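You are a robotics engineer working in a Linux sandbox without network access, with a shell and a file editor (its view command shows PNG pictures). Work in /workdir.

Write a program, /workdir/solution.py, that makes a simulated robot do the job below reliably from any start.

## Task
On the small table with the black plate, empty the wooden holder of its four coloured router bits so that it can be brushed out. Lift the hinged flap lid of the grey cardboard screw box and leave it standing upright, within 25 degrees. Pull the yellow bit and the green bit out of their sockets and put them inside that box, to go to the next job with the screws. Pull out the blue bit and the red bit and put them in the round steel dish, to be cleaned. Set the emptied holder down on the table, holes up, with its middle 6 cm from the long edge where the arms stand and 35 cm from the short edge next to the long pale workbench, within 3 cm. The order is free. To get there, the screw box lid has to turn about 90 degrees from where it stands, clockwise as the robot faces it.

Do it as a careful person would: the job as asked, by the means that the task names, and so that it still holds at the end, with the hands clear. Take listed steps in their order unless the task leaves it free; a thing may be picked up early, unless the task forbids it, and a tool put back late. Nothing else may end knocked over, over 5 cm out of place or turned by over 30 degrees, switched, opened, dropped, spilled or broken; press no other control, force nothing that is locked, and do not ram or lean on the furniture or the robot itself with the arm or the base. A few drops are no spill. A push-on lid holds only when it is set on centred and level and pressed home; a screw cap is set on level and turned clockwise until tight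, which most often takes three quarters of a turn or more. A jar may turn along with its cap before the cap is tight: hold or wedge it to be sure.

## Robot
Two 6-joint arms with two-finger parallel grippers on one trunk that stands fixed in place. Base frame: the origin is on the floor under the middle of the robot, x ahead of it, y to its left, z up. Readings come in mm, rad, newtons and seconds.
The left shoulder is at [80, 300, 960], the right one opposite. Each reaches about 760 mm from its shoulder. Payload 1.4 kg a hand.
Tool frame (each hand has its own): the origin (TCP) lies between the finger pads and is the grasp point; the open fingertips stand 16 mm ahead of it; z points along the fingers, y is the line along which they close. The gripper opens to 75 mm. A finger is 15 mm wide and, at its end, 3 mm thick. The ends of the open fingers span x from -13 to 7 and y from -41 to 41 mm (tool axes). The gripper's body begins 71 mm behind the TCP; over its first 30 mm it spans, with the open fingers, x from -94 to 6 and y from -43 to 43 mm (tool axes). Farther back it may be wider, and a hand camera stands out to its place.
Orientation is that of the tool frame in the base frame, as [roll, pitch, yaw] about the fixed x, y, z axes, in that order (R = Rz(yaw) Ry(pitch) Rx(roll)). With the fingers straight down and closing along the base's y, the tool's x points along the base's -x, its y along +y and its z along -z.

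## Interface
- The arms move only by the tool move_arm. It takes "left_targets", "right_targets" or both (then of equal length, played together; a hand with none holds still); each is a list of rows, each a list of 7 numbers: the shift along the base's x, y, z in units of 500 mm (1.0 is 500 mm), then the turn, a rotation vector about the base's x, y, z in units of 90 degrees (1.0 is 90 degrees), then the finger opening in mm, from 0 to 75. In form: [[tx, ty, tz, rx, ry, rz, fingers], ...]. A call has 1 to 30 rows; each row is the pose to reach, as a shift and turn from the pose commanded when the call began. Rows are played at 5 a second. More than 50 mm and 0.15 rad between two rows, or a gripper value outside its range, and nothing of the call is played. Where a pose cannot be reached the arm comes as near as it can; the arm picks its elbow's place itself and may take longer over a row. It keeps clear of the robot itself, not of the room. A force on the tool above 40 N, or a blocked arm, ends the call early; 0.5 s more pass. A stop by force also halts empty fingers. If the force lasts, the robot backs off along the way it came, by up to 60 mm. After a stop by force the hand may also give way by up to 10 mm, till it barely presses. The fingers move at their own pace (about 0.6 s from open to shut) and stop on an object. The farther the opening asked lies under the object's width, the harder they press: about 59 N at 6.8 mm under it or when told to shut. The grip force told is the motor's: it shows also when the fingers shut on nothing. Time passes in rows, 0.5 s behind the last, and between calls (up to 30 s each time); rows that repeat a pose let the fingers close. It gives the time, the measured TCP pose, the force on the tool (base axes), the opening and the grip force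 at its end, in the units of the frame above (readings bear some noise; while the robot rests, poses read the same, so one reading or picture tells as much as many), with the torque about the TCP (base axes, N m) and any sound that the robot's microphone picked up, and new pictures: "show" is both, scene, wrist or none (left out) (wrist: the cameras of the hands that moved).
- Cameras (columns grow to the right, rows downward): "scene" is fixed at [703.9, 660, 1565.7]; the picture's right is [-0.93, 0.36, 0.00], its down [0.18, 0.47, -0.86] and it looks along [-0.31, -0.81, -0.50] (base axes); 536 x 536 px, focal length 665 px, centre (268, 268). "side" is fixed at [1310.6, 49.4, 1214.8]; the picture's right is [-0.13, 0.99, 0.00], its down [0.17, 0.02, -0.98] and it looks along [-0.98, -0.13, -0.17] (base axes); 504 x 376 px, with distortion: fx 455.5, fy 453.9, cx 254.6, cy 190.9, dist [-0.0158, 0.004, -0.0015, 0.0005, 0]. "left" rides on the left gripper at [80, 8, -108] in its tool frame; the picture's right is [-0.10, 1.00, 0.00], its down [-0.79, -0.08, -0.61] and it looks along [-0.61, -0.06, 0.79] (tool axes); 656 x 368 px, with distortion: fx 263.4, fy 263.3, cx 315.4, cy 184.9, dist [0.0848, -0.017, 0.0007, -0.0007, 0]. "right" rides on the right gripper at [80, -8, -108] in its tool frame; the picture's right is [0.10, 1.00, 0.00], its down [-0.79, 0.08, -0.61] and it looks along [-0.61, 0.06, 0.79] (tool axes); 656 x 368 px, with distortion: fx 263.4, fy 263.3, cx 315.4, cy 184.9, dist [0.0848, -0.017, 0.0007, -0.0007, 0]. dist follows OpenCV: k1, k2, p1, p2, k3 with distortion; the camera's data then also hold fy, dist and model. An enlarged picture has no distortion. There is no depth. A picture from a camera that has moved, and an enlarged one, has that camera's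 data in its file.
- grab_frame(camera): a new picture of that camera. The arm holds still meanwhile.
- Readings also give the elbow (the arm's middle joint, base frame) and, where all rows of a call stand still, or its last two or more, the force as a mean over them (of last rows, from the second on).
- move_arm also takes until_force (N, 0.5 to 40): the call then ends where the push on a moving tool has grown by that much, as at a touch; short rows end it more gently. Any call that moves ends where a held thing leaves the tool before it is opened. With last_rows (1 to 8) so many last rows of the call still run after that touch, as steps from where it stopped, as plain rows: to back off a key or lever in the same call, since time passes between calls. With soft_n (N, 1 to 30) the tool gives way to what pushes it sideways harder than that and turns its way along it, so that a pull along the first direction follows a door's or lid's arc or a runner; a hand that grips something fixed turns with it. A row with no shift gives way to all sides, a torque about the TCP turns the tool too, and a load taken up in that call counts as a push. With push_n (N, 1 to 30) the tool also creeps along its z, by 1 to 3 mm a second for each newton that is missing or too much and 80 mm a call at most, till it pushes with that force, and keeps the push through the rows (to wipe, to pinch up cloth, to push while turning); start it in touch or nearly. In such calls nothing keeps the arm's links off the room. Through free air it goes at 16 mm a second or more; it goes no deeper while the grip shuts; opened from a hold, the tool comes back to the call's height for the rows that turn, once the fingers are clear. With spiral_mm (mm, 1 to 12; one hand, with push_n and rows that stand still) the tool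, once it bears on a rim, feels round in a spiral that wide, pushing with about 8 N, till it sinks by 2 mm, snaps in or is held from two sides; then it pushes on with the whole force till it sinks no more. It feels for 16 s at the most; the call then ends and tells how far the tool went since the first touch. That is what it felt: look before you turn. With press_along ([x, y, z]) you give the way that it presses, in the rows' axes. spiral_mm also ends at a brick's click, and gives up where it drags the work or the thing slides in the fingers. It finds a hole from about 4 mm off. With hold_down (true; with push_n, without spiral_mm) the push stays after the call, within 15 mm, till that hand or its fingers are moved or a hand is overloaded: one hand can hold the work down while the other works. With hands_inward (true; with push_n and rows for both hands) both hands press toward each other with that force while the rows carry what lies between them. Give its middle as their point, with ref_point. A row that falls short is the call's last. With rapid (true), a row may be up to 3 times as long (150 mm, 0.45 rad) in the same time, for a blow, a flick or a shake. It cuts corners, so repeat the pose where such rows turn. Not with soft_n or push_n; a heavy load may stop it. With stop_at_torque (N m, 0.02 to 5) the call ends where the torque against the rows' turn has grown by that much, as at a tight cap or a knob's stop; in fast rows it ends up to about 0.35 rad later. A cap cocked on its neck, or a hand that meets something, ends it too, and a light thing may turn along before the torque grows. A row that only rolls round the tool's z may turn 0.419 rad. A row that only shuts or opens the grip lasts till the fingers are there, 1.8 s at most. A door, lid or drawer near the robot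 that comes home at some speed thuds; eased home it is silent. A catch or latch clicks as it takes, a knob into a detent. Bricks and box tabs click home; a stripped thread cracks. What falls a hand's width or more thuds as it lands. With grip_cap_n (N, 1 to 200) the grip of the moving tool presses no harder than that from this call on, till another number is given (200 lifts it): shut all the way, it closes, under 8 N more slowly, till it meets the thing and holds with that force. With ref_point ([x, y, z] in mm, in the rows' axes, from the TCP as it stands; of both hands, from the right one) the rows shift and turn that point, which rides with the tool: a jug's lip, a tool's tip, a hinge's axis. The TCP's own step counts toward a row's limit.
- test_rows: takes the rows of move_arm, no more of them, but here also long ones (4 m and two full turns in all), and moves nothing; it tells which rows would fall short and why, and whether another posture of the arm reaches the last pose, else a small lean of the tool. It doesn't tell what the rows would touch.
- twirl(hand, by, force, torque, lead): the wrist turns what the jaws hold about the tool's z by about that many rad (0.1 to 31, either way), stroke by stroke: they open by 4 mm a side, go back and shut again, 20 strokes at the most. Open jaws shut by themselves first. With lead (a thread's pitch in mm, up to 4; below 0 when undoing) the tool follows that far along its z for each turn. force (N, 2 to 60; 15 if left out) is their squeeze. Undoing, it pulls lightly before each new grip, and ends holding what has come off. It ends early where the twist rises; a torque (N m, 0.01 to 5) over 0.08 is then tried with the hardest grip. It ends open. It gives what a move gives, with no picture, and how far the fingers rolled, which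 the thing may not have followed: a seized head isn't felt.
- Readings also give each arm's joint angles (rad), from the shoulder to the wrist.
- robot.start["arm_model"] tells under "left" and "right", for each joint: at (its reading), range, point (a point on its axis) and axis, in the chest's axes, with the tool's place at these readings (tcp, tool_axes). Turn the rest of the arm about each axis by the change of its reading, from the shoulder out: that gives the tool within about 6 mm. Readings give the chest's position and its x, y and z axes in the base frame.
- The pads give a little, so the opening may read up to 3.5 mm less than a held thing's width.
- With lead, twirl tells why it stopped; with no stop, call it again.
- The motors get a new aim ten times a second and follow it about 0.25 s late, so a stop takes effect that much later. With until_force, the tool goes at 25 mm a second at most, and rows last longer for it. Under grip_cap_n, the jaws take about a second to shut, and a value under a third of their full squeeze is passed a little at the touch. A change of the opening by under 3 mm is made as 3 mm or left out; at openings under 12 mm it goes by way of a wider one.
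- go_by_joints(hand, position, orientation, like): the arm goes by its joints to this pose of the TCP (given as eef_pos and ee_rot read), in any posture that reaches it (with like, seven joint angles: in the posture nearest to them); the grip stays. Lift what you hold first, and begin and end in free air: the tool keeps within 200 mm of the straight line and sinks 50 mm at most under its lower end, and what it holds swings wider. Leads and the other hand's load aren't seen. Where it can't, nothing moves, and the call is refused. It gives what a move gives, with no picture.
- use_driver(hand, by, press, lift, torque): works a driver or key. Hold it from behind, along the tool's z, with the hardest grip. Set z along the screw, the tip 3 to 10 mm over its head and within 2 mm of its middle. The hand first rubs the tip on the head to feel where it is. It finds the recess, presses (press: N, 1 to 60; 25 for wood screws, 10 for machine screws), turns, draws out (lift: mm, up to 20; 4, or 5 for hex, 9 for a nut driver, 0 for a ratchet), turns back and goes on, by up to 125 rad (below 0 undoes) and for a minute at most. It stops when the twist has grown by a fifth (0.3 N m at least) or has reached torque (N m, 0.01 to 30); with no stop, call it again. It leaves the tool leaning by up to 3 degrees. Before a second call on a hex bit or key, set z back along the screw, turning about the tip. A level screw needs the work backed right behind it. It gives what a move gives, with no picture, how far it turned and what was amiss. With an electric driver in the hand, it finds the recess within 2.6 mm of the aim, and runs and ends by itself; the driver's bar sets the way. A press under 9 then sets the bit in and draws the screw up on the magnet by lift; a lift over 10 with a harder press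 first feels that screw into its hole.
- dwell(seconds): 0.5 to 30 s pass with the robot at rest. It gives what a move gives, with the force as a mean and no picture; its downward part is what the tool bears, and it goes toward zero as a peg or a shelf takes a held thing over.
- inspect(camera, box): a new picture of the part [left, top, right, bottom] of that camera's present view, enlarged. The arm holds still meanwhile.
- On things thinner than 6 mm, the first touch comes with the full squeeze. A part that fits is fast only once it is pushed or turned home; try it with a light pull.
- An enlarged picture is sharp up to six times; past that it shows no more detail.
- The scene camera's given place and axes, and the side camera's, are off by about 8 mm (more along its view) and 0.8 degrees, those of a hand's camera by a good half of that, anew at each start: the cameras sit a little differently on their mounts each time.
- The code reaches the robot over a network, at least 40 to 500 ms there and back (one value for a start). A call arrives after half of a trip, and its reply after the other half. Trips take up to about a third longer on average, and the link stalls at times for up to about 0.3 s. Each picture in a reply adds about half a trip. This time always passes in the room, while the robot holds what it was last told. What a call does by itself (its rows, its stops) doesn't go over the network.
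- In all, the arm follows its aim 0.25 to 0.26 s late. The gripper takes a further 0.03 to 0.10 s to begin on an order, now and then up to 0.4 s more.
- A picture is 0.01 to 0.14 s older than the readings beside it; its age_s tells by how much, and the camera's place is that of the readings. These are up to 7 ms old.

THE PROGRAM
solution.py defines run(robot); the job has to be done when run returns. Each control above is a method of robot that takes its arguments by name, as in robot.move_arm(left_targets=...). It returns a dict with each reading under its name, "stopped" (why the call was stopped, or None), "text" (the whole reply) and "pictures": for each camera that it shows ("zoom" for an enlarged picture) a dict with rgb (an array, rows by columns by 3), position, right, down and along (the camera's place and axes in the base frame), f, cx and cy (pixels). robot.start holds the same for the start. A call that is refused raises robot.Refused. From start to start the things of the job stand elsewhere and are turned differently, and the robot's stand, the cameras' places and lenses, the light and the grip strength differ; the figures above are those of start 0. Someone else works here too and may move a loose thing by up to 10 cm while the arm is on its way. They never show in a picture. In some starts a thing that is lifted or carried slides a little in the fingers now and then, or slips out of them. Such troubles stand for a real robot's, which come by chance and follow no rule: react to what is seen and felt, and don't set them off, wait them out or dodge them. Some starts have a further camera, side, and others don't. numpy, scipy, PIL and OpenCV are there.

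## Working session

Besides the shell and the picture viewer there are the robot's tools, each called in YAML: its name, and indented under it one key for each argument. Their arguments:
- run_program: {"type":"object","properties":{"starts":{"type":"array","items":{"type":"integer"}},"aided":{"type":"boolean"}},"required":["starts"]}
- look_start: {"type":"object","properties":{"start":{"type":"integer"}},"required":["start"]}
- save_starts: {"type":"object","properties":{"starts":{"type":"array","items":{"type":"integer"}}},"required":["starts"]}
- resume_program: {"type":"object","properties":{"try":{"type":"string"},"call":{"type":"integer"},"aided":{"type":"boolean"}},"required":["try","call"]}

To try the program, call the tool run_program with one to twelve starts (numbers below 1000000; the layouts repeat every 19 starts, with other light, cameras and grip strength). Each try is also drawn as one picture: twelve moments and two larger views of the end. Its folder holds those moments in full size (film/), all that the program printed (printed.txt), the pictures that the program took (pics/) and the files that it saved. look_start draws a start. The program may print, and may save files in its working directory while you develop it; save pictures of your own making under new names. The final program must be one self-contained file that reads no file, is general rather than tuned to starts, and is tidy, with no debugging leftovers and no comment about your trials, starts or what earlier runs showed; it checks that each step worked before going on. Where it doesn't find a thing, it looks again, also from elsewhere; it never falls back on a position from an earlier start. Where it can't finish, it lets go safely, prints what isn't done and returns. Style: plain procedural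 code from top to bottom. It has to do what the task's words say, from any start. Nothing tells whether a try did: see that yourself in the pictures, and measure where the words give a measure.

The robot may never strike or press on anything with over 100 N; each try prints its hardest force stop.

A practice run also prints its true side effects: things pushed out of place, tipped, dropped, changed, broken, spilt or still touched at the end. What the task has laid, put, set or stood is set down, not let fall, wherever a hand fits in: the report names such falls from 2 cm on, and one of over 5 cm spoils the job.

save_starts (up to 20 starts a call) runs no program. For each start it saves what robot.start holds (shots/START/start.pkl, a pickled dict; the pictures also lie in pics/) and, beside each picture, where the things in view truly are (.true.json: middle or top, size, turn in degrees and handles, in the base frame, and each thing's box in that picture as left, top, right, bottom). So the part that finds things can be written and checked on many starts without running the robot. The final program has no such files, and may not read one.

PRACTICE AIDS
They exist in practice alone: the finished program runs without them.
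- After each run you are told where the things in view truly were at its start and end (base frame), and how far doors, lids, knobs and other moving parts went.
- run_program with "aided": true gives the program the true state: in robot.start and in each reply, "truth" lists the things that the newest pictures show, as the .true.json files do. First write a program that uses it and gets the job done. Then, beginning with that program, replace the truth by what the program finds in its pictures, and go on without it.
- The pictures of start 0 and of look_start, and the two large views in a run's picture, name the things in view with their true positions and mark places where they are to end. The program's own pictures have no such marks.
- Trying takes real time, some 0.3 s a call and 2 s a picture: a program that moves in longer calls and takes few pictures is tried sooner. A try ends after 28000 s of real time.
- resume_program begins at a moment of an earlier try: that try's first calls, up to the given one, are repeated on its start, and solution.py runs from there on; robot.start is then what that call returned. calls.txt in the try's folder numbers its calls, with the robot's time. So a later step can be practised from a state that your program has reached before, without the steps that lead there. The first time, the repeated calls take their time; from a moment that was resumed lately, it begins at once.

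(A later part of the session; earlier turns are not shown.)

```bash
cd /workdir && ls && wc -l src/*.py dev.py && cat build.sh && cat src/a_geom.py src/b_shapes.py
```

```text
build.sh
dev.py
devlib.py
exp1.py
exp2.py
fing.py
kin.py
kin0.py
meas.py
meas2.py
meas3.py
mont.py
o1.txt
o2.txt
ov.py
pics
rect.py
reg.pkl
runs
shots
solution.py
src
start0
summ.py
t1.py
t10.py
t11.py
t2.py
t3.py
t4.py
t5.py
t6.py
t7.py
t8.py
t9.py
t_kin.py
tv.py
  140 src/a_geom.py
  260 src/b_shapes.py
  318 src/c_vision.py
  156 src/d_motion.py
  179 src/e_plan.py
  214 src/f_look.py
  276 src/g_job.py
   68 dev.py
 1611 total
#!/bin/bash
cd /workdir
if [ "$1" = final ]; then cat src/*.py > solution.py; else cat src/*.py dev.py > solution.py; fi
python -m py_compile solution.py && rm -rf __pycache__
"""Empties the router bit holder into the screw box and the steel dish, then sets it aside.

Places are in mm in the table's frame: the origin is the corner of its top nearest to the arms
and to the pale workbench, x points away from the arms, y to the left and z up. Every picture
is matched to the known shapes of the table and the things on it, which tells where they are
and where the camera, and with it the hand, truly is.
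"""
import itertools

import cv2
import numpy as np
from scipy.optimize import least_squares
from scipy.spatial import ConvexHull
from scipy.spatial.transform import Rotation

RANDOM = np.random.default_rng(0)
UP = np.array([0.0, 0.0, 1.0])
SIDE = {"right": -1, "left": 1}
JOINT_LOW = np.array([-2.583, -1.536, 0.45, -1.536, 0.035, -2.059])
JOINT_HIGH = np.array([3.019, 2.059, 3.054, 1.536, 3.107, 2.059])

TABLE = np.array([450.0, 700.0])
HOLDER_GOAL = np.array([60.0, 350.0])
LID_LENGTH, BOX_HEIGHT, SCREW_LEVEL = 98.0, 64.0, 15.0
DISH_FLOOR, DISH_HEIGHT = 4.0, 41.0
SOCKET_FLOOR, HOLDER_HEIGHT = 6.0, 30.0
BIT_MIDDLE = np.array([0.0, 0.0, 35.0])
# A bit's head as (height over its foot, radius), the height to grip it at, its place along the
# holder and its goal.
BITS = {
    "red": {"head": [(40, 8), (65, 8)], "grip": 50, "socket": 48, "goal": "dish"},
    "blue": {"head": [(40, 6), (58, 10.5)], "grip": 54, "socket": 16, "goal": "dish"},
    "green": {"head": [(40, 6.4), (72, 6.4)], "grip": 55, "socket": -48, "goal": "box"},
    "yellow": {"head": [(40, 13.7), (52, 11.5), (57, 5)], "grip": 44, "socket": -16, "goal": "box"},
}


class Trouble(Exception):
    """A step could not be done."""


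# ---------------------------------------------------------------- frames and kinematics

def frame(place=(0, 0, 0), turn=(0, 0, 0)):
    """The 4 x 4 frames with these origins and rotation vectors."""
    place, turn = np.broadcast_arrays(np.asarray(place, float), np.asarray(turn, float))
    result = np.zeros(place.shape[:-1] + (4, 4))
    matrices = Rotation.from_rotvec(turn.reshape(-1, 3).copy()).as_matrix()
    result[..., :3, :3] = matrices.reshape(place.shape + (3,))
    result[..., :3, 3] = place
    result[..., 3, 3] = 1
    return result


def apply(pose, points):
    return np.asarray(points, float) @ np.swapaxes(pose[..., :3, :3], -1, -2) + (
        pose[..., None, :3, 3] if np.ndim(points) > 1 else pose[..., :3, 3])


def shifted(pose, shift):
    return frame(shift) @ pose


def placed(pose, point, target):
    """The pose, shifted so that its own point lies at the target."""
    return shifted(pose, target - apply(pose, point))


def turn_between(start, end):
    change = end[..., :3, :3] @ np.swapaxes(start[..., :3, :3], -1, -2)
    return Rotation.from_matrix(change.reshape(-1, 3, 3)).as_rotvec().reshape(change.shape[:-1])


def blend(start, end, shares):
    """Poses on the straight way from start to end."""
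    shares = np.asarray(shares, float)[:, None]
    poses = frame(turn=shares * turn_between(start, end)) @ start
    poses[:, :3, 3] = start[:3, 3] + shares * (end[:3, 3] - start[:3, 3])
    return poses


def unit(vectors):
    return vectors / np.maximum(np.linalg.norm(vectors, axis=-1, keepdims=True), 1e-9)


def level(angle):
    return np.stack([np.cos(angle), np.sin(angle), np.zeros_like(angle)], -1)


def grid(*axes):
    return np.array(list(itertools.product(*axes)), float)


def forward(hand, joints):
    """The tool's pose in the base frame, and points that stand for the wrist and the forearm."""
    side, joints = SIDE[hand], np.asarray(joints, float)
    out, across = level(-side * joints[..., 0]), level(np.pi / 2 - side * joints[..., 0])
    upper, fore, wrist = np.moveaxis(np.cumsum(joints[..., 1:4], -1), -1, 0)[..., None]

    def link(angle):
        return np.sin(angle) * out + np.cos(angle) * UP

    elbow = np.array([60, 300 * side, 960]) + 20 * out + 264 * link(upper)
    knuckle = elbow + 245 * link(fore) + 60 * link(fore - np.pi / 2)
    swing, roll = side * (joints[..., 4:5] - np.pi / 2), -side * joints[..., 5:6]
    z = np.cos(swing) * link(wrist) + np.sin(swing) * across
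    x = np.cos(roll) * link(wrist + np.pi / 2) + np.sin(roll) * np.cross(z, link(wrist + np.pi / 2))
    pose = frame(knuckle + 74 * link(wrist) + 44 * x + 166.3 * z)
    pose[..., :3, :3] = np.stack([x, np.cross(z, x), z], -1)
    limb = [74 * link(wrist) - length * link(wrist + np.pi / 2) for length in (55, 28, 0)]
    limb += [37 * link(wrist)] + [-length * link(fore) for length in range(0, 200, 35)]
    return pose, knuckle[..., None, :] + np.stack(limb, -2)


def inverse(hand, pose):
    """The joint angles for a pose in the base frame; out of reach, the elbow comes out straight."""
    side, x, z = SIDE[hand], pose[..., :3, 0], pose[..., :3, 2]
    wrist = pose[..., :3, 3] - 44 * x - 166.3 * z - np.array([60, 300 * side, 960])
    bearing = np.arctan2(wrist[..., 1], wrist[..., 0])
    out = level(bearing)
    pitch = np.arctan2((z * out).sum(-1), -z[..., 2])
    swing = np.arcsin(np.clip((z * level(bearing + np.pi / 2)).sum(-1), -1, 1))
    unrolled = -np.cos(pitch)[..., None] * out - np.sin(pitch)[..., None] * UP
    roll = np.arctan2((x * np.cross(z, unrolled)).sum(-1), (x * unrolled).sum(-1))
    ahead = np.hypot(wrist[..., 0], wrist[..., 1]) - 74 * np.sin(pitch) - 20
    above = wrist[..., 2] + 74 * np.cos(pitch)
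    span, upper, fore = np.hypot(ahead, above), 264, np.hypot(245, 60)
    bend = np.arccos(np.clip((span ** 2 - upper ** 2 - fore ** 2) / (2 * upper * fore), -1, 1))
    lift = np.arctan2(ahead, above) - np.arctan2(fore * np.sin(bend), upper + fore * np.cos(bend))
    elbow = bend + np.arctan2(60, 245)
    return np.stack([-side * bearing, lift, elbow, np.pi - pitch - lift - elbow,
                     np.pi / 2 + side * swing, -side * roll], -1)


def attitude(bearing, pitch, swing=0.0, roll=0.0):
    """The tool pointing down, pitched out towards a bearing, swung to the left and rolled."""
    axis = np.eye(3)
    turns = [np.multiply.outer(angle, axis[index]) for angle, index in
             ((bearing, 2), (np.pi - np.asarray(pitch), 1), (-np.asarray(swing), 0), (roll, 2))]
    return frame(turn=turns[0]) @ frame(turn=turns[1]) @ frame(turn=turns[2]) @ frame(turn=turns[3])


# ---------------------------------------------------------------- shapes

def solid(corners):
    """A convex solid: its corners and the planes that bound it."""
    hull = ConvexHull(np.asarray(corners, float))
    return hull.points[hull.vertices], np.unique(hull.equations.round(4), axis=0)


def block(xs, ys, zs):
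    return solid(grid(xs, ys, zs))


def moved(pose, solids):
    return [(apply(pose, corners), planes @ np.linalg.inv(pose)) for corners, planes in solids]


def ring(radius, height, middle=(0, 0), count=12):
    """The corners of a closed ring; the last is the first again."""
    return radius * level(np.linspace(0, 2 * np.pi, count + 1)) + np.array([*middle, height])


def lathe(profile):
    return solid(np.concatenate([ring(radius, height)[1:] for height, radius in profile]))


def rectangle(xs, ys, z):
    return [(xs[i], ys[j], z) for i, j in ((0, 0), (1, 0), (1, 1), (0, 1), (0, 0))]


def strokes(lines, spacing):
    """Points along polylines, each with the line's direction, as rows of six numbers."""
    rows = []
    for line in lines:
        line = np.asarray(line, float)
        for start, end in zip(line, line[1:]):
            count = max(1, round(np.linalg.norm(end - start) / spacing))
            points = start + (np.arange(count)[:, None] + 0.5) / count * (end - start)
            rows.append(np.hstack([points, np.tile(unit(end - start), (count, 1))]))
    return np.concatenate(rows)


def circle(radius, height, middle=(0, 0), count=12):
    angles = np.linspace(0, 2 * np.pi, count, endpoint=False)
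    return np.hstack([radius * level(angles) + [*middle, height], level(angles + np.pi / 2)])


def shape(edges, solids, patches, profiles=()):
    """What is known of a rigid part: edges, solids, coloured spots and turned profiles."""
    return {"edges": np.concatenate(edges), "solids": solids, "profiles": profiles,
            "patches": {colour: np.asarray(spots, float) for colour, spots in patches.items()}}


def table_shape():
    tracks = [[(450, y - 13.5, 0), (85, y - 13.5, 0), (85, y + 13.5, 0), (450, y + 13.5, 0)]
              for y in (129.6, 569)]
    edges = [strokes([rectangle((-3, TABLE[0]), (-2, TABLE[1] + 1), 0)], 14), strokes(tracks, 24),
             strokes([rectangle((112.6, 367.6), (190.3, 509), 0)], 8)]
    black = grid((140, 190, 290, 340), np.linspace(205, 495, 7), [0])
    pale = np.concatenate([grid((25, 95, 385, 425), np.linspace(170, 530, 6), [0]),
                           grid(np.linspace(40, 400, 6), (30, 172, 528, 670), [0])])
    return shape(edges, [], {"black": black, "pale": pale})


def box_shape():
    """The box has its open front towards +x and its hinge along the top of its -x end."""
    flank = [(-57.5, 0), (57.5, 0), (57.5, 33), (41, BOX_HEIGHT), (-57.5, BOX_HEIGHT), (-57.5, 0)]
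    lines = [[(x, y, z) for x, z in flank] for y in (-40.5, 40.5)]
    lines += [[(x, -40.5, z), (x, 40.5, z)] for x, z in flank[:3] + flank[4:5]]
    lines += [[(-56, y, z), (39, y, z)] for y in (-40.6, 40.6) for z in (13.3, 18)]
    solids = [solid([(x, y * side, z) for x, z in flank for y in (39, 40.5)]) for side in (-1, 1)]
    solids += [block((-57.5, -56), (-40, 40), (0, BOX_HEIGHT)), block((56, 57.5), (-40, 40), (0, 33)),
               block((-57, 57), (-40, 40), (0, SCREW_LEVEL))]
    grey = np.concatenate([grid((-45, -10, 25), (-40.7, 40.7), (7, 56)),
                           grid([-57.7], (-20, 20), (10, 54))])
    screws = grid((-35, -5, 20, 45), (-24, 0, 24), [SCREW_LEVEL + 1])
    return shape([strokes(lines, 6)], solids, {"grey": grey, "black": screws})


def lid_shape():
    """The lid runs from its hinge along +x, printed side up."""
    rim = [(0, -40), (94.5, -40), (98, -20), (98, -12), (93.5, -7), (92, 0), (93.5, 7), (98, 12),
           (98, 40), (0, 40)]
    badge = [(3.5, -20), (9.5, -28), (21, -28), (27, -20), (21, -12.3), (9.5, -12.3), (3.5, -20)]
    lines = [[(x, y, 1) for x, y in rim], [(x, y, 1.3) for x, y in badge]]
    lines += [rectangle((42, 72), (-21, 21), z) for z in (-0.3, 1.3)]
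    lines += [[(x, -10, 1.3), (x, 15, 1.3)] for x in (18, 21.5)]
    ink = [(7, -20, 1.3), (15, -26, 1.3), (15, -14, 1.3), (24, -20, 1.3), (20, -4, 1.3), (20, 8, 1.3)]
    grey = grid((34, 57, 86), (-31, 31), (-0.3, 1.3))
    return shape([strokes(lines, 5)], [block((0, LID_LENGTH), (-40, 40), (0, 1))],
                 {"ink": ink, "grey": grey})


def holder_shape():
    """The holder lies along its y."""
    lines = [rectangle((-22, 22), (-70, 70), z) for z in (0, HOLDER_HEIGHT)]
    lines += [[(x, y, 0), (x, y, HOLDER_HEIGHT)] for x in (-22, 22) for y in (-70, 70)]
    holes = [circle(7.5, HOLDER_HEIGHT + 0.2, (0, bit["socket"]), 8) for bit in BITS.values()]
    along = np.linspace(-64, 64, 5)
    wood = np.concatenate([grid((-15, 15), along, [HOLDER_HEIGHT + 0.3]),
                           grid((-22.3, 22.3), along, [15]), grid((-11, 11), (-70.3, 70.3), [15])])
    return shape([strokes(lines, 6)] + holes, [block((-22, 22), (-70, 70), (0, HOLDER_HEIGHT))],
                 {"wood": wood})


def dish_shape():
    foot, brim = ring(51, 0), ring(73.5, 40.5)
    walls = [solid([corner * scale for corner in (foot[i], foot[i + 1], brim[i], brim[i + 1])
                    for scale in (np.ones(3), np.array([0.98, 0.98, 1]))]) for i in range(12)]
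    edges = [circle(71.7, DISH_HEIGHT, count=72), circle(50, DISH_FLOOR, count=18)]
    return shape(edges, walls, {}, [[(10, 57.5), (38, 71.3)]])


def bit_shape(colour):
    """A bit stands along its z."""
    head = BITS[colour]["head"]
    shank = [(0, 6), (head[0][0], 6)]
    heights = np.linspace(head[0][0] + 4, head[-1][0] - 4, 3)
    spots = np.concatenate([ring(np.interp(z, *zip(*head)) + 0.3, z, count=6)[1:] for z in heights])
    edges = [circle(radius + 0.2, height) for height, radius in (head[0], head[-1])]
    return shape(edges, [lathe(shank), lathe(head)], {colour: spots}, [shank, head])


SHAPES = {"table": table_shape(), "box": box_shape(), "lid": lid_shape(), "holder": holder_shape(),
          "dish": dish_shape(), **{colour: bit_shape(colour) for colour in BITS}}
# The drill on the table's far corner, and what lies on the pale workbench.
CLUTTER = [block((310, 480), (450, 730), (0, 95)), block((-50, 700), (-600, -230), (0, 90))]
# A finger's plate as (z, x of its slanting edge, thickness) in the tool's frame.
FINGER = np.array([(16, -4.5, 2), (-13, -29.5, 7), (-27, -45, 13), (-42, -65, 20), (-54, -94, 25.5),
                   (-70, -94, 25.5)])


def finger_edges(gap):
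    """The outlines that the hand's camera sees of the fingers."""
    outer = [(6.5, 1.8, 15.3), (6.5, 3.5, 8), (6.5, 7.2, -13), (6.5, 11.1, -22), (6.5, 18.5, -40)]
    inner = [(6.5, 0, 15.3), (-5, 0, 15.3), (-14, 0, 6), (-26.9, 0, -13), (-35.9, 0, -27)]
    return strokes([[(x, side * (gap / 2 + y), z) for x, y, z in line]
                    for line in (outer, inner) for side in (-1, 1)], 2)


def hand_solids(gap):
    solids = [block((-94, 8), (-46, 46), (-92, -61))]
    for side, (near, far) in itertools.product((-1, 1), zip(FINGER, FINGER[1:])):
        solids.append(solid([(x, side * (gap / 2 + y), z) for z, slant, thick in (near, far)
                             for x in (slant, 6.5) for y in (0, thick)]))
    return solids


def hand_balls(gap):
    """Balls (x, y, z, radius) that cover the hand and its camera, in the tool's frame."""
    balls = []
    for z in (16, 12, 8, 4, -1, -7, -13, -20, -27, -35, -43, -54, -66):
        slant, thick = (np.interp(-z, -FINGER[:, 0], FINGER[:, column]) for column in (1, 2))
        for x in np.linspace(slant, 6.5, int((6.5 - slant) / (6 + (16 - z) / 12)) + 2):
            layers = [(thick / 2, thick / 2)] if thick < 5 else [(0, 0), (thick, 0)]
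            balls += [(x, side * (gap / 2 + y), z, radius) for side in (-1, 1) for y, radius in layers]
    balls += [(x, y, -78, 13) for x in np.linspace(-83, -5, 6) for y in np.linspace(-32, 32, 5)]
    balls += [(-44, 0, -110, 34), (-44, 0, -140, 34), (-84, 0, -100, 20), (86, 0, -120, 24)]
    balls += [(x, 0, -123, 14) for x in range(-5, 75, 13)]
    return np.array(balls, float)


def load_balls(name, grip):
    """Points on a bit or the holder that has this pose in the tool's frame, as balls."""
    if name == "holder":
        points = grid((-22, 0, 22), np.linspace(-70, 70, 9), (0, HOLDER_HEIGHT))
    else:
        head = BITS[name]["head"]
        rims = [(0, 6), (14, 6), (28, 6), *head, np.mean(head[:2], 0)]
        points = np.concatenate([ring(radius, height, count=8)[1:] for height, radius in rims])
    return np.hstack([apply(grip, points), np.zeros((len(points), 1))])


def parts(world, name, place=None):
    """The rigid parts of a thing as (shape's name, pose); a place is x, y, heading and more."""
    if name == "table":
        return [("table", np.eye(4))]
    place = world["places"][name] if place is None else place
    pose = frame([place[0], place[1], 0], place[2] * UP)
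    if name == "box":
        return [("box", pose), ("lid", pose @ frame([-57.5, 0, BOX_HEIGHT], [0, -place[3], 0]))]
    if name == "holder":
        return [("holder", pose)] + [(colour, pose @ frame([0, BITS[colour]["socket"], SOCKET_FLOOR]))
                                     for colour in world["socketed"]]
    if name in BITS:
        return [(name, pose @ frame(place[3] * UP, [0, place[4], 0]) @ frame(-BIT_MIDDLE))]
    return [(name, pose)]


def obstacles(world, without=()):
    """The solids of all things whose places are known, but for the parts named."""
    return [body for name in world["places"] for part, pose in parts(world, name)
            if part not in without for body in moved(pose, SHAPES[part]["solids"])]


def pose_of(world, name):
    """The pose of a thing or of a part of one."""
    return dict(piece for thing in ["table", *world["places"]] for piece in parts(world, thing))[name]


def without(world, names):
    return {**world, "places": {name: place for name, place in world["places"].items() if name not in names}}


def over(world, name, points):
    """Which points lie over the dish's floor, the box's floor or the holder."""
    x, y, _ = np.abs(apply(np.linalg.inv(pose_of(world, name)), points)).T
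    if name == "dish":
        return np.hypot(x, y) < 64
    return (x < 56) & (y < 39) if name == "box" else (x < 22) & (y < 70)


def ground(world, points):
    """The height at which something would lie at these points."""
    heights = np.zeros(len(points))
    for name, place in world["places"].items():
        if name == "box":
            heights[over(world, name, points)] = SCREW_LEVEL if place[3] > 0.6 else BOX_HEIGHT + 1
        elif name not in BITS:
            heights[over(world, name, points)] = DISH_FLOOR if name == "dish" else HOLDER_HEIGHT
    return heights


def lowest(poses, balls):
    """For each pose, how far over the table the balls stay."""
    return (poses[..., 2, :3] @ balls[:, :3].T + poses[..., 2, 3:] - balls[:, 3]).min(-1)


def distances(points, radii, solids, enough):
    """The distance from each ball to the nearest solid, up to what is enough."""
    axes = np.moveaxis(points, -1, 0).astype(np.float32, order="C")
    radii = np.broadcast_to(radii.astype(np.float32), axes.shape[1:])
    gaps, reaches = np.full(radii.shape, enough, np.float32), radii + np.float32(enough)
    for corners, planes in solids:
        low, high = np.float32([corners.min(0), corners.max(0)])
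        near = axes[2] - reaches < high[2]
        for axis in (0, 1):
            near &= (axes[axis] + reaches > low[axis]) & (axes[axis] - reaches < high[axis])
        if near.any():
            close = points[near]
            beyond = (planes[:, :3] @ close.T + planes[:, 3:]).max(0)
            outside = np.linalg.norm(close - close.clip(low, high), axis=1)
            beyond = np.where(beyond > 0, np.maximum(beyond, outside), beyond)
            gaps[near] = np.minimum(gaps[near], beyond - radii[near])
    return gaps


def hidden(points, eye, solids):
    """Which points a solid hides from the eye."""
    rays = unit(eye - points)
    starts, lengths = points + rays, np.linalg.norm(eye - points, axis=1)
    result = np.zeros(len(points), bool)
    for _, planes in solids:
        height, slope = planes[:, :3] @ starts.T + planes[:, 3:], planes[:, :3] @ rays.T
        crossing = -height / np.where(np.abs(slope) < 1e-9, 1e-9, slope)
        enter = np.where(slope < 0, crossing, 0).max(0).clip(0)
        leave = np.minimum(np.where(slope < 0, np.inf, crossing).min(0), lengths - 25)
        result |= leave > enter + 0.3
    return result
```

```bash
cd /workdir && cat src/c_vision.py
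```

```text
# ---------------------------------------------------------------- matching shapes to pictures

DIRECTIONS = 12
COLOURS = ("black", "pale", "grey", "wood", "ink", *BITS)


def camera_pose(picture):
    pose = frame(picture["position"])
    axes = np.column_stack([picture[key] for key in ("right", "down", "along")])
    pose[:3, :3] = Rotation.from_matrix(axes).as_matrix()
    return pose


def make_view(picture, pose):
    """A picture freed of distortion, as brightness and two colour differences on a log scale."""
    rgb, seen = picture["rgb"], np.ones(picture["rgb"].shape[:2], np.uint8)
    middle = np.array([picture["cx"], picture["cy"]]) - 0.5
    if picture.get("dist") is not None:
        lens = np.array([[picture["f"], 0, middle[0]], [0, picture["f"], middle[1]], [0, 0, 1]])
        true_lens = lens.copy()
        true_lens[1, 1] = picture.get("fy", picture["f"])
        maps = cv2.initUndistortRectifyMap(true_lens, np.asarray(picture["dist"], float), None, lens,
                                           seen.shape[::-1], cv2.CV_32FC1)
        rgb = cv2.remap(rgb, *maps, cv2.INTER_CUBIC, borderMode=cv2.BORDER_REPLICATE)
        seen = cv2.remap(seen, *maps, cv2.INTER_NEAREST)
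    red, green, blue = np.moveaxis(np.log(rgb.astype(np.float32) + 12), -1, 0)
    image = np.dstack([(red + green + blue) / 3, red - green, green - blue])
    seen = cv2.erode(seen, np.ones((7, 7), np.uint8), borderValue=0) > 0
    return {"image": image, "seen": seen, "pose": pose, "f": picture["f"], "middle": middle,
            "maps": {}, "white": np.array([np.percentile(image[..., 0], 80), 0.09, 0.06])}


def project(view, points, pose=None):
    local = apply(np.linalg.inv(view["pose"] if pose is None else pose), points)
    return view["middle"] + view["f"] * local[..., :2] / np.maximum(local[..., 2:], 1e-3)


def mask_out(view, solids):
    """Leaves out the part of the picture that these solids cover."""
    covered = np.zeros(view["seen"].shape, np.uint8)
    for corners, _ in solids:
        cv2.fillConvexPoly(covered, cv2.convexHull(project(view, corners).clip(-9999, 9999).astype(np.int32)), 1)
    view["seen"] &= cv2.dilate(covered, np.ones((7, 7), np.uint8)) == 0


def in_picture(view, points):
    height, width = view["seen"].shape
    column, row = np.clip(project(view, points), 0, [width - 1, height - 1]).round().astype(int).T
    return view["seen"][row, column]


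def visible(view, points, solids):
    result = in_picture(view, points)
    result[result] = ~hidden(points[result], view["pose"][:3, 3], solids)
    return result


def sample(image, pixels):
    pixels = pixels.astype(np.float32)
    return cv2.remap(image, pixels[..., 0], pixels[..., 1], cv2.INTER_LINEAR,
                     borderMode=cv2.BORDER_REPLICATE)


def balance(view, world):
    """Takes the bare table top as the measure of the picture's brightness and colour cast."""
    spots = grid(np.linspace(20, 430, 16), np.linspace(20, 680, 25), [0])
    offsets = np.abs(spots[:, :2] - [240, 350])
    spots = spots[((offsets[:, 0] > 140) | (offsets[:, 1] > 170)) & (np.abs(offsets[:, 1] - 220) > 25)]
    spots = spots[visible(view, spots, obstacles(world))]
    if len(spots) > 5:
        view["white"] = np.median(sample(view["image"], project(view, spots)[None])[0], axis=0)
        view["maps"] = {}


def ramp(value, start, end):
    return np.clip((value - start) / (end - start), 0, 1)


def colour_maps(image, white):
    """How well each pixel goes with each colour, from 0 to 1."""
    light, warm, lime = np.moveaxis(image - white.astype(np.float32), -1, 0)
    plain = ramp(np.hypot(warm, lime), 0.35, 0.2)
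    return {"black": ramp(light, -0.5, -1.0),
            "pale": ramp(light, -0.7, -0.3) * plain,
            "grey": ramp(light, -1.5, -1.0) * plain * ramp(warm, 0.1, 0.03),
            "wood": ramp(lime, 0.07, 0.16) * ramp(lime, 0.7, 0.5) * ramp(warm, -0.03, 0.04) * ramp(warm, 0.45, 0.3),
            "red": ramp(warm, 0.25, 0.5) * ramp(lime - 0.5 * warm, 0.05, -0.08),
            "ink": ramp(-warm - lime, 0.2, 0.42) * ramp(lime, -0.04, -0.15),
            "blue": ramp(-warm - lime, 0.36, 0.56) * ramp(lime, -0.12, -0.24),
            "green": ramp(warm, -0.1, -0.3) * ramp(lime, 0.05, 0.2),
            "yellow": ramp(lime, 0.45, 0.75) * ramp(warm - 0.5 * lime, 0.1, 0.0)}


def evidence_maps(view, shrink):
    """Maps of edges by direction and of colours, for the picture shrunk by this factor."""
    if shrink not in view["maps"]:
        image = cv2.resize(view["image"], None, fx=1 / shrink, fy=1 / shrink, interpolation=cv2.INTER_AREA)
        seen = cv2.resize(view["seen"].astype(np.float32), image.shape[1::-1], interpolation=cv2.INTER_AREA)
        smooth = cv2.GaussianBlur(image, (0, 0), 0.7) * np.float32([1, 1.5, 1.5])
        across, down = (cv2.Sobel(smooth, cv2.CV_32F, *order) / 8 for order in ((1, 0), (0, 1)))
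        strength = (across ** 2 + down ** 2).sum(-1) + 0.035 ** 2
        cosine, sine = (across ** 2 - down ** 2).sum(-1) / strength, 2 * (across * down).sum(-1) / strength
        doubled = np.arange(DIRECTIONS, dtype=np.float32) * np.float32(2 * np.pi / DIRECTIONS)
        edges = [np.cos(angle) * cosine + np.sin(angle) * sine for angle in doubled]
        colours = colour_maps(image, view["white"])
        maps = [np.maximum(edge, 0) ** 2 - 0.25 * edge ** 2 * (edge < 0) for edge in edges]
        maps += [colours[name] for name in COLOURS]
        view["maps"][shrink] = np.stack([np.pad(cv2.GaussianBlur(each * seen, (0, 0), 0.8), 1) for each in maps])
    return view["maps"][shrink]


def edges_of(part, pose, eye):
    """A part's edges in its own frame, with the outline that its round faces show to the eye."""
    edges, eye = [SHAPES[part]["edges"]], apply(np.linalg.inv(pose), eye)
    for profile in SHAPES[part]["profiles"]:
        for (low, inner), (high, outer) in zip(profile, profile[1:]):
            reach = (inner + (eye[2] - low) * (outer - inner) / (high - low)) / np.hypot(*eye[:2])
            if abs(reach) < 0.95:
                bearings = np.arctan2(eye[1], eye[0]) + np.array([-1, 1]) * np.arccos(reach)
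                edges.append(strokes([[inner * way + low * UP, outer * way + high * UP]
                                      for way in level(bearings)], 3))
    return np.concatenate(edges)


def normals_of(view, edges):
    along = unit(project(view, edges[:, :3] + 0.1 * edges[:, 3:]) - project(view, edges[:, :3]))
    return np.column_stack([-along[:, 1], along[:, 0]])


def edge_channels(view, edges):
    across, down = normals_of(view, edges).T
    return np.round(np.arctan2(down, across) * DIRECTIONS / np.pi).astype(np.int32) % DIRECTIONS


def carried(pose, edges):
    return np.hstack([apply(pose, edges[:, :3]), edges[:, 3:] @ pose[:3, :3].T])


def template(view, pieces, solids):
    """The visible edge points and coloured spots of some parts: places, map numbers, weights."""
    eye = view["pose"][:3, 3]
    edges = np.concatenate([carried(pose, edges_of(part, pose, eye)) for part, pose in pieces])
    points, channels, weights = [edges[:, :3]], [edge_channels(view, edges)], [np.ones(len(edges))]
    for part, pose in pieces:
        for colour, spots in SHAPES[part]["patches"].items():
            points.append(apply(pose, spots))
            channels.append(np.full(len(spots), DIRECTIONS + COLOURS.index(colour)))
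            weights.append(np.full(len(spots), 4.0 if colour in BITS else 2.0))
    points, channels, weights = map(np.concatenate, (points, channels, weights))
    keep = visible(view, points, solids)
    return points[keep], channels[keep].astype(np.int32), weights[keep].astype(np.float32)


def scores(view, pattern, cameras, shrink):
    """How well a template goes with the picture, for each of many camera poses."""
    points, channels, weights = pattern
    maps = evidence_maps(view, shrink)
    height, width = maps.shape[1:]
    lens = np.diag([view["f"] / shrink, view["f"] / shrink, 1.0])
    lens[:2, 2] = (view["middle"] + 0.5) / shrink + 1
    lenses = (lens @ np.linalg.inv(cameras)[:, :3]).astype(np.float32)
    points = np.vstack([points.T, np.ones(len(points))]).astype(np.float32)
    result = []
    for batch in np.array_split(lenses, len(lenses) // 400 + 1):
        depth = np.maximum(batch[:, 2] @ points, 1)
        column = np.clip(batch[:, 0] @ points / depth, 0, width - 1).astype(np.int32)
        row = np.clip(batch[:, 1] @ points / depth, 0, height - 1).astype(np.int32)
        result.append(maps.take((channels * height + row) * width + column) @ weights)
    return np.concatenate(result) / (weights.sum() + 20)


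def nearest_edges(view, pixels, normals, reach):
    """For each pixel, how far along its normal the likeliest edge lies, and how strong it is."""
    steps = np.arange(-reach - 1.5, reach + 1.6, 0.5)
    line = pixels[:, None] + steps[:, None] * normals[:, None]
    aside = normals[:, None, ::-1] * [1, -1]
    profile = sum(sample(view["image"], line + k * aside) for k in (-1, 0, 1)) / 3 * [1, 1.3, 1.3]
    slope = np.linalg.norm(profile[:, 4:] + profile[:, 3:-1] - profile[:, 1:-3] - profile[:, :-4], axis=-1) / 3
    before, here, after = slope[:, :-2], slope[:, 1:-1], slope[:, 2:]
    offsets = steps[3:-3] + 0.25 * (before - after) / np.minimum(before - 2 * here + after, -1e-6)
    strength = here ** 2 / (here ** 2 + 0.04 ** 2) * ((here >= before) & (here > after))
    merit = strength * here ** 0.3 * np.exp(-(steps[3:-3] / reach) ** 2)
    best = np.arange(len(pixels)), merit.argmax(1)
    return np.where(strength[best] > 0, offsets[best], 0), strength[best]


def adjust(view, state, spread, model, reaches):
    """Changes some numbers, each known to within its spread, till edges lie on the picture's.

    model(state) picks the edge points to be used and gives a function from the numbers to the
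    points' pixels, and the edges' normals there. Returns the numbers, and for each point how
    well it found an edge.
    """
    prior, state, spread = np.array(state, float), np.array(state, float), np.array(spread, float)
    for reach in reaches:
        pixels_at, normals = model(state)
        if len(normals) < 5:
            return state, np.zeros(len(normals))
        pixels = pixels_at(state)
        offsets, strength = nearest_edges(view, pixels, normals, reach)
        slopes = np.column_stack([((pixels_at(state + 0.01 * step) - pixels) * normals).sum(1) / 0.01
                                  for step in np.diag(spread)])
        change, tolerance = np.zeros(len(state)), 0.6 + reach / 6
        for _ in range(5):
            weights = strength / (1 + ((offsets - slopes @ change) / tolerance) ** 2) ** 2 / (2 * tolerance) ** 2
            change = np.linalg.solve((slopes.T * weights) @ slopes + np.eye(len(state)),
                                     (slopes.T * weights) @ offsets + (prior - state) / spread)
        state += change * spread
    return state, strength * np.exp(-((offsets - slopes @ change) / 1.5) ** 2)


def refine(view, world, camera_spread, spreads, reaches=(5, 4, 3, 2, 2)):
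    """Fits the camera's pose and the places of the things named in spreads to the picture.

    Returns those places and, for the table and each thing of which enough is in view, how well
    it matches (from 0 to 1) and on how many edge points.
    """
    names, start = ["table"] + list(world["places"]), view["pose"]
    ends = np.cumsum([6] + [len(world["places"][name]) for name in spreads])
    owners = []

    def unpack(state):
        places = {name: state[begin:end] for name, begin, end in zip(spreads, ends, ends[1:])}
        return start @ frame(state[:3], state[3:6]), {**world, "places": {**world["places"], **places}}

    def model(state):
        view["pose"], now = unpack(state)
        pieces = [(name, part, pose) for name in names for part, pose in parts(now, name)]
        local = [edges_of(part, pose, view["pose"][:3, 3]) for _, part, pose in pieces]
        edges = np.concatenate([carried(piece[2], each) for piece, each in zip(pieces, local)])
        keep = visible(view, edges[:, :3], obstacles(now))
        owners[:] = np.repeat([piece[0] for piece in pieces], [len(each) for each in local])[keep]

        def pixels_at(trial):
            camera, then = unpack(trial)
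            poses = [pose for name in names for _, pose in parts(then, name)]
            points = np.concatenate([apply(pose, each[:, :3]) for pose, each in zip(poses, local)])
            return project(view, points[keep], camera)

        return pixels_at, normals_of(view, edges[keep])

    state = np.concatenate([np.zeros(6)] + [world["places"][name] for name in spreads])
    state, found = adjust(view, state, np.concatenate([np.repeat(camera_spread, 3), *spreads.values()]),
                          model, reaches)
    view["pose"], now = unpack(state)
    matches = {}
    for name in names:
        own = found[np.array([owner == name for owner in owners], bool)]
        if len(own) >= 25:
            pattern = template(view, parts(now, name), obstacles(now))
            shrink = 1 if view["f"] < 1.2 * np.linalg.norm(pattern[0].mean(0) - view["pose"][:3, 3]) else 2
            matches[name] = (own.mean() + scores(view, pattern, view["pose"][None], shrink)[0]) / 2, len(own)
    return {name: now["places"][name] for name in spreads}, matches


def aim(view, world, shift, turn, shrinks):
    """Searches around the camera's pose for the one from which the known things look as pictured."""
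    start = view["pose"]
    pieces = [piece for name in ["table", *world["places"]] for piece in parts(world, name)]
    pattern = template(view, pieces, obstacles(world))
    spread = np.repeat([shift, turn], 3)
    trials = RANDOM.normal(size=(5000, 6))
    for shrink in shrinks:
        merit = scores(view, pattern, start @ frame(*np.split(trials * spread, 2, 1)), shrink)
        best = trials[np.argsort(0.002 * (trials ** 2).sum(1) - merit)[:40]]
        trials = RANDOM.multivariate_normal(np.zeros(6), 0.6 * np.cov(best.T) + 1e-4 * np.eye(6), 1200)
        trials = np.vstack([best, trials + best[RANDOM.integers(0, 15, 1200)]])
    view["pose"] = start @ frame(*np.split(best[:5].mean(0) * spread, 2))


def search_table(view):
    """The table's frame in the frame that the view's pose is given in, to within a few cm."""
    best_merit, best, centre = -1, None, np.array([*TABLE / 2, 0])
    shifts = grid(np.arange(-200, 201, 10), np.arange(-300, 301, 10), [0])
    for height, heading in grid(np.arange(800, 961, 40), np.arange(-0.3, 0.31, 0.05)):
        table = placed(frame(turn=heading * UP), centre, np.array([600, 0, height]))
        merit = scores(view, template(view, [("table", table)], []), shifted(view["pose"], -shifts), 4)
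        if merit.max() > best_merit:
            best_merit, best = merit.max(), shifted(table, shifts[merit.argmax()])
    return best


def search(view, world, name, places, radius, step):
    """Slides a thing about each of these places; gives the best distinct spots, best first."""
    found = []
    shifts = grid(*[np.arange(-radius, radius + 1, step)] * 2, [0])
    cameras = shifted(view["pose"], -shifts)
    for place in places:
        pieces = parts(world, name, place)
        solids = [body for part, pose in pieces for body in moved(pose, SHAPES[part]["solids"])]
        blur = step * view["f"] / np.linalg.norm(view["pose"][:3, 3] - [place[0], place[1], 0])
        merit = scores(view, template(view, pieces, solids), cameras, 1 if blur < 3 else 2 if blur < 6 else 4)
        found.append((merit.max(), place + np.pad(shifts[merit.argmax(), :2], (0, len(place) - 2))))
    distinct = []
    for merit, place in sorted(found, key=lambda each: -each[0]):
        if all(np.hypot(*(place - other)[:2]) > 25 or np.cos(place - other)[2:].min() < 0.95 for other in distinct):
            distinct.append(place)
    return distinct[:4]


def find_mount(picture, arm):
    """Where a hand's camera sits in the tool's frame, from how it sees the fingers."""
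    given = np.linalg.inv(forward(arm["hand"], arm["joints"])[0]) @ camera_pose(picture)
    view, edges = make_view(picture, given), finger_edges(arm["gap"])
    shifts = grid(np.arange(-10, 10.1), np.arange(-10, 10.1), np.arange(-24, 24.1, 1.5))
    pattern = edges[:, :3], edge_channels(view, edges), np.ones(len(edges), np.float32)
    merit = scores(view, pattern, given @ frame(shifts), 1) - 0.003 * ((shifts / [2.7, 2.7, 6.5]) ** 2).sum(1)

    def mount(shift):
        return given @ frame(shifts[merit.argmax()] + shift)

    def model(_):
        return lambda shift: project(view, edges[:, :3], mount(shift)), normals_of(view, edges)

    shift, found = adjust(view, np.zeros(3), [3, 3, 5], model, (3, 2, 2))
    return mount(shift), found.mean()
```

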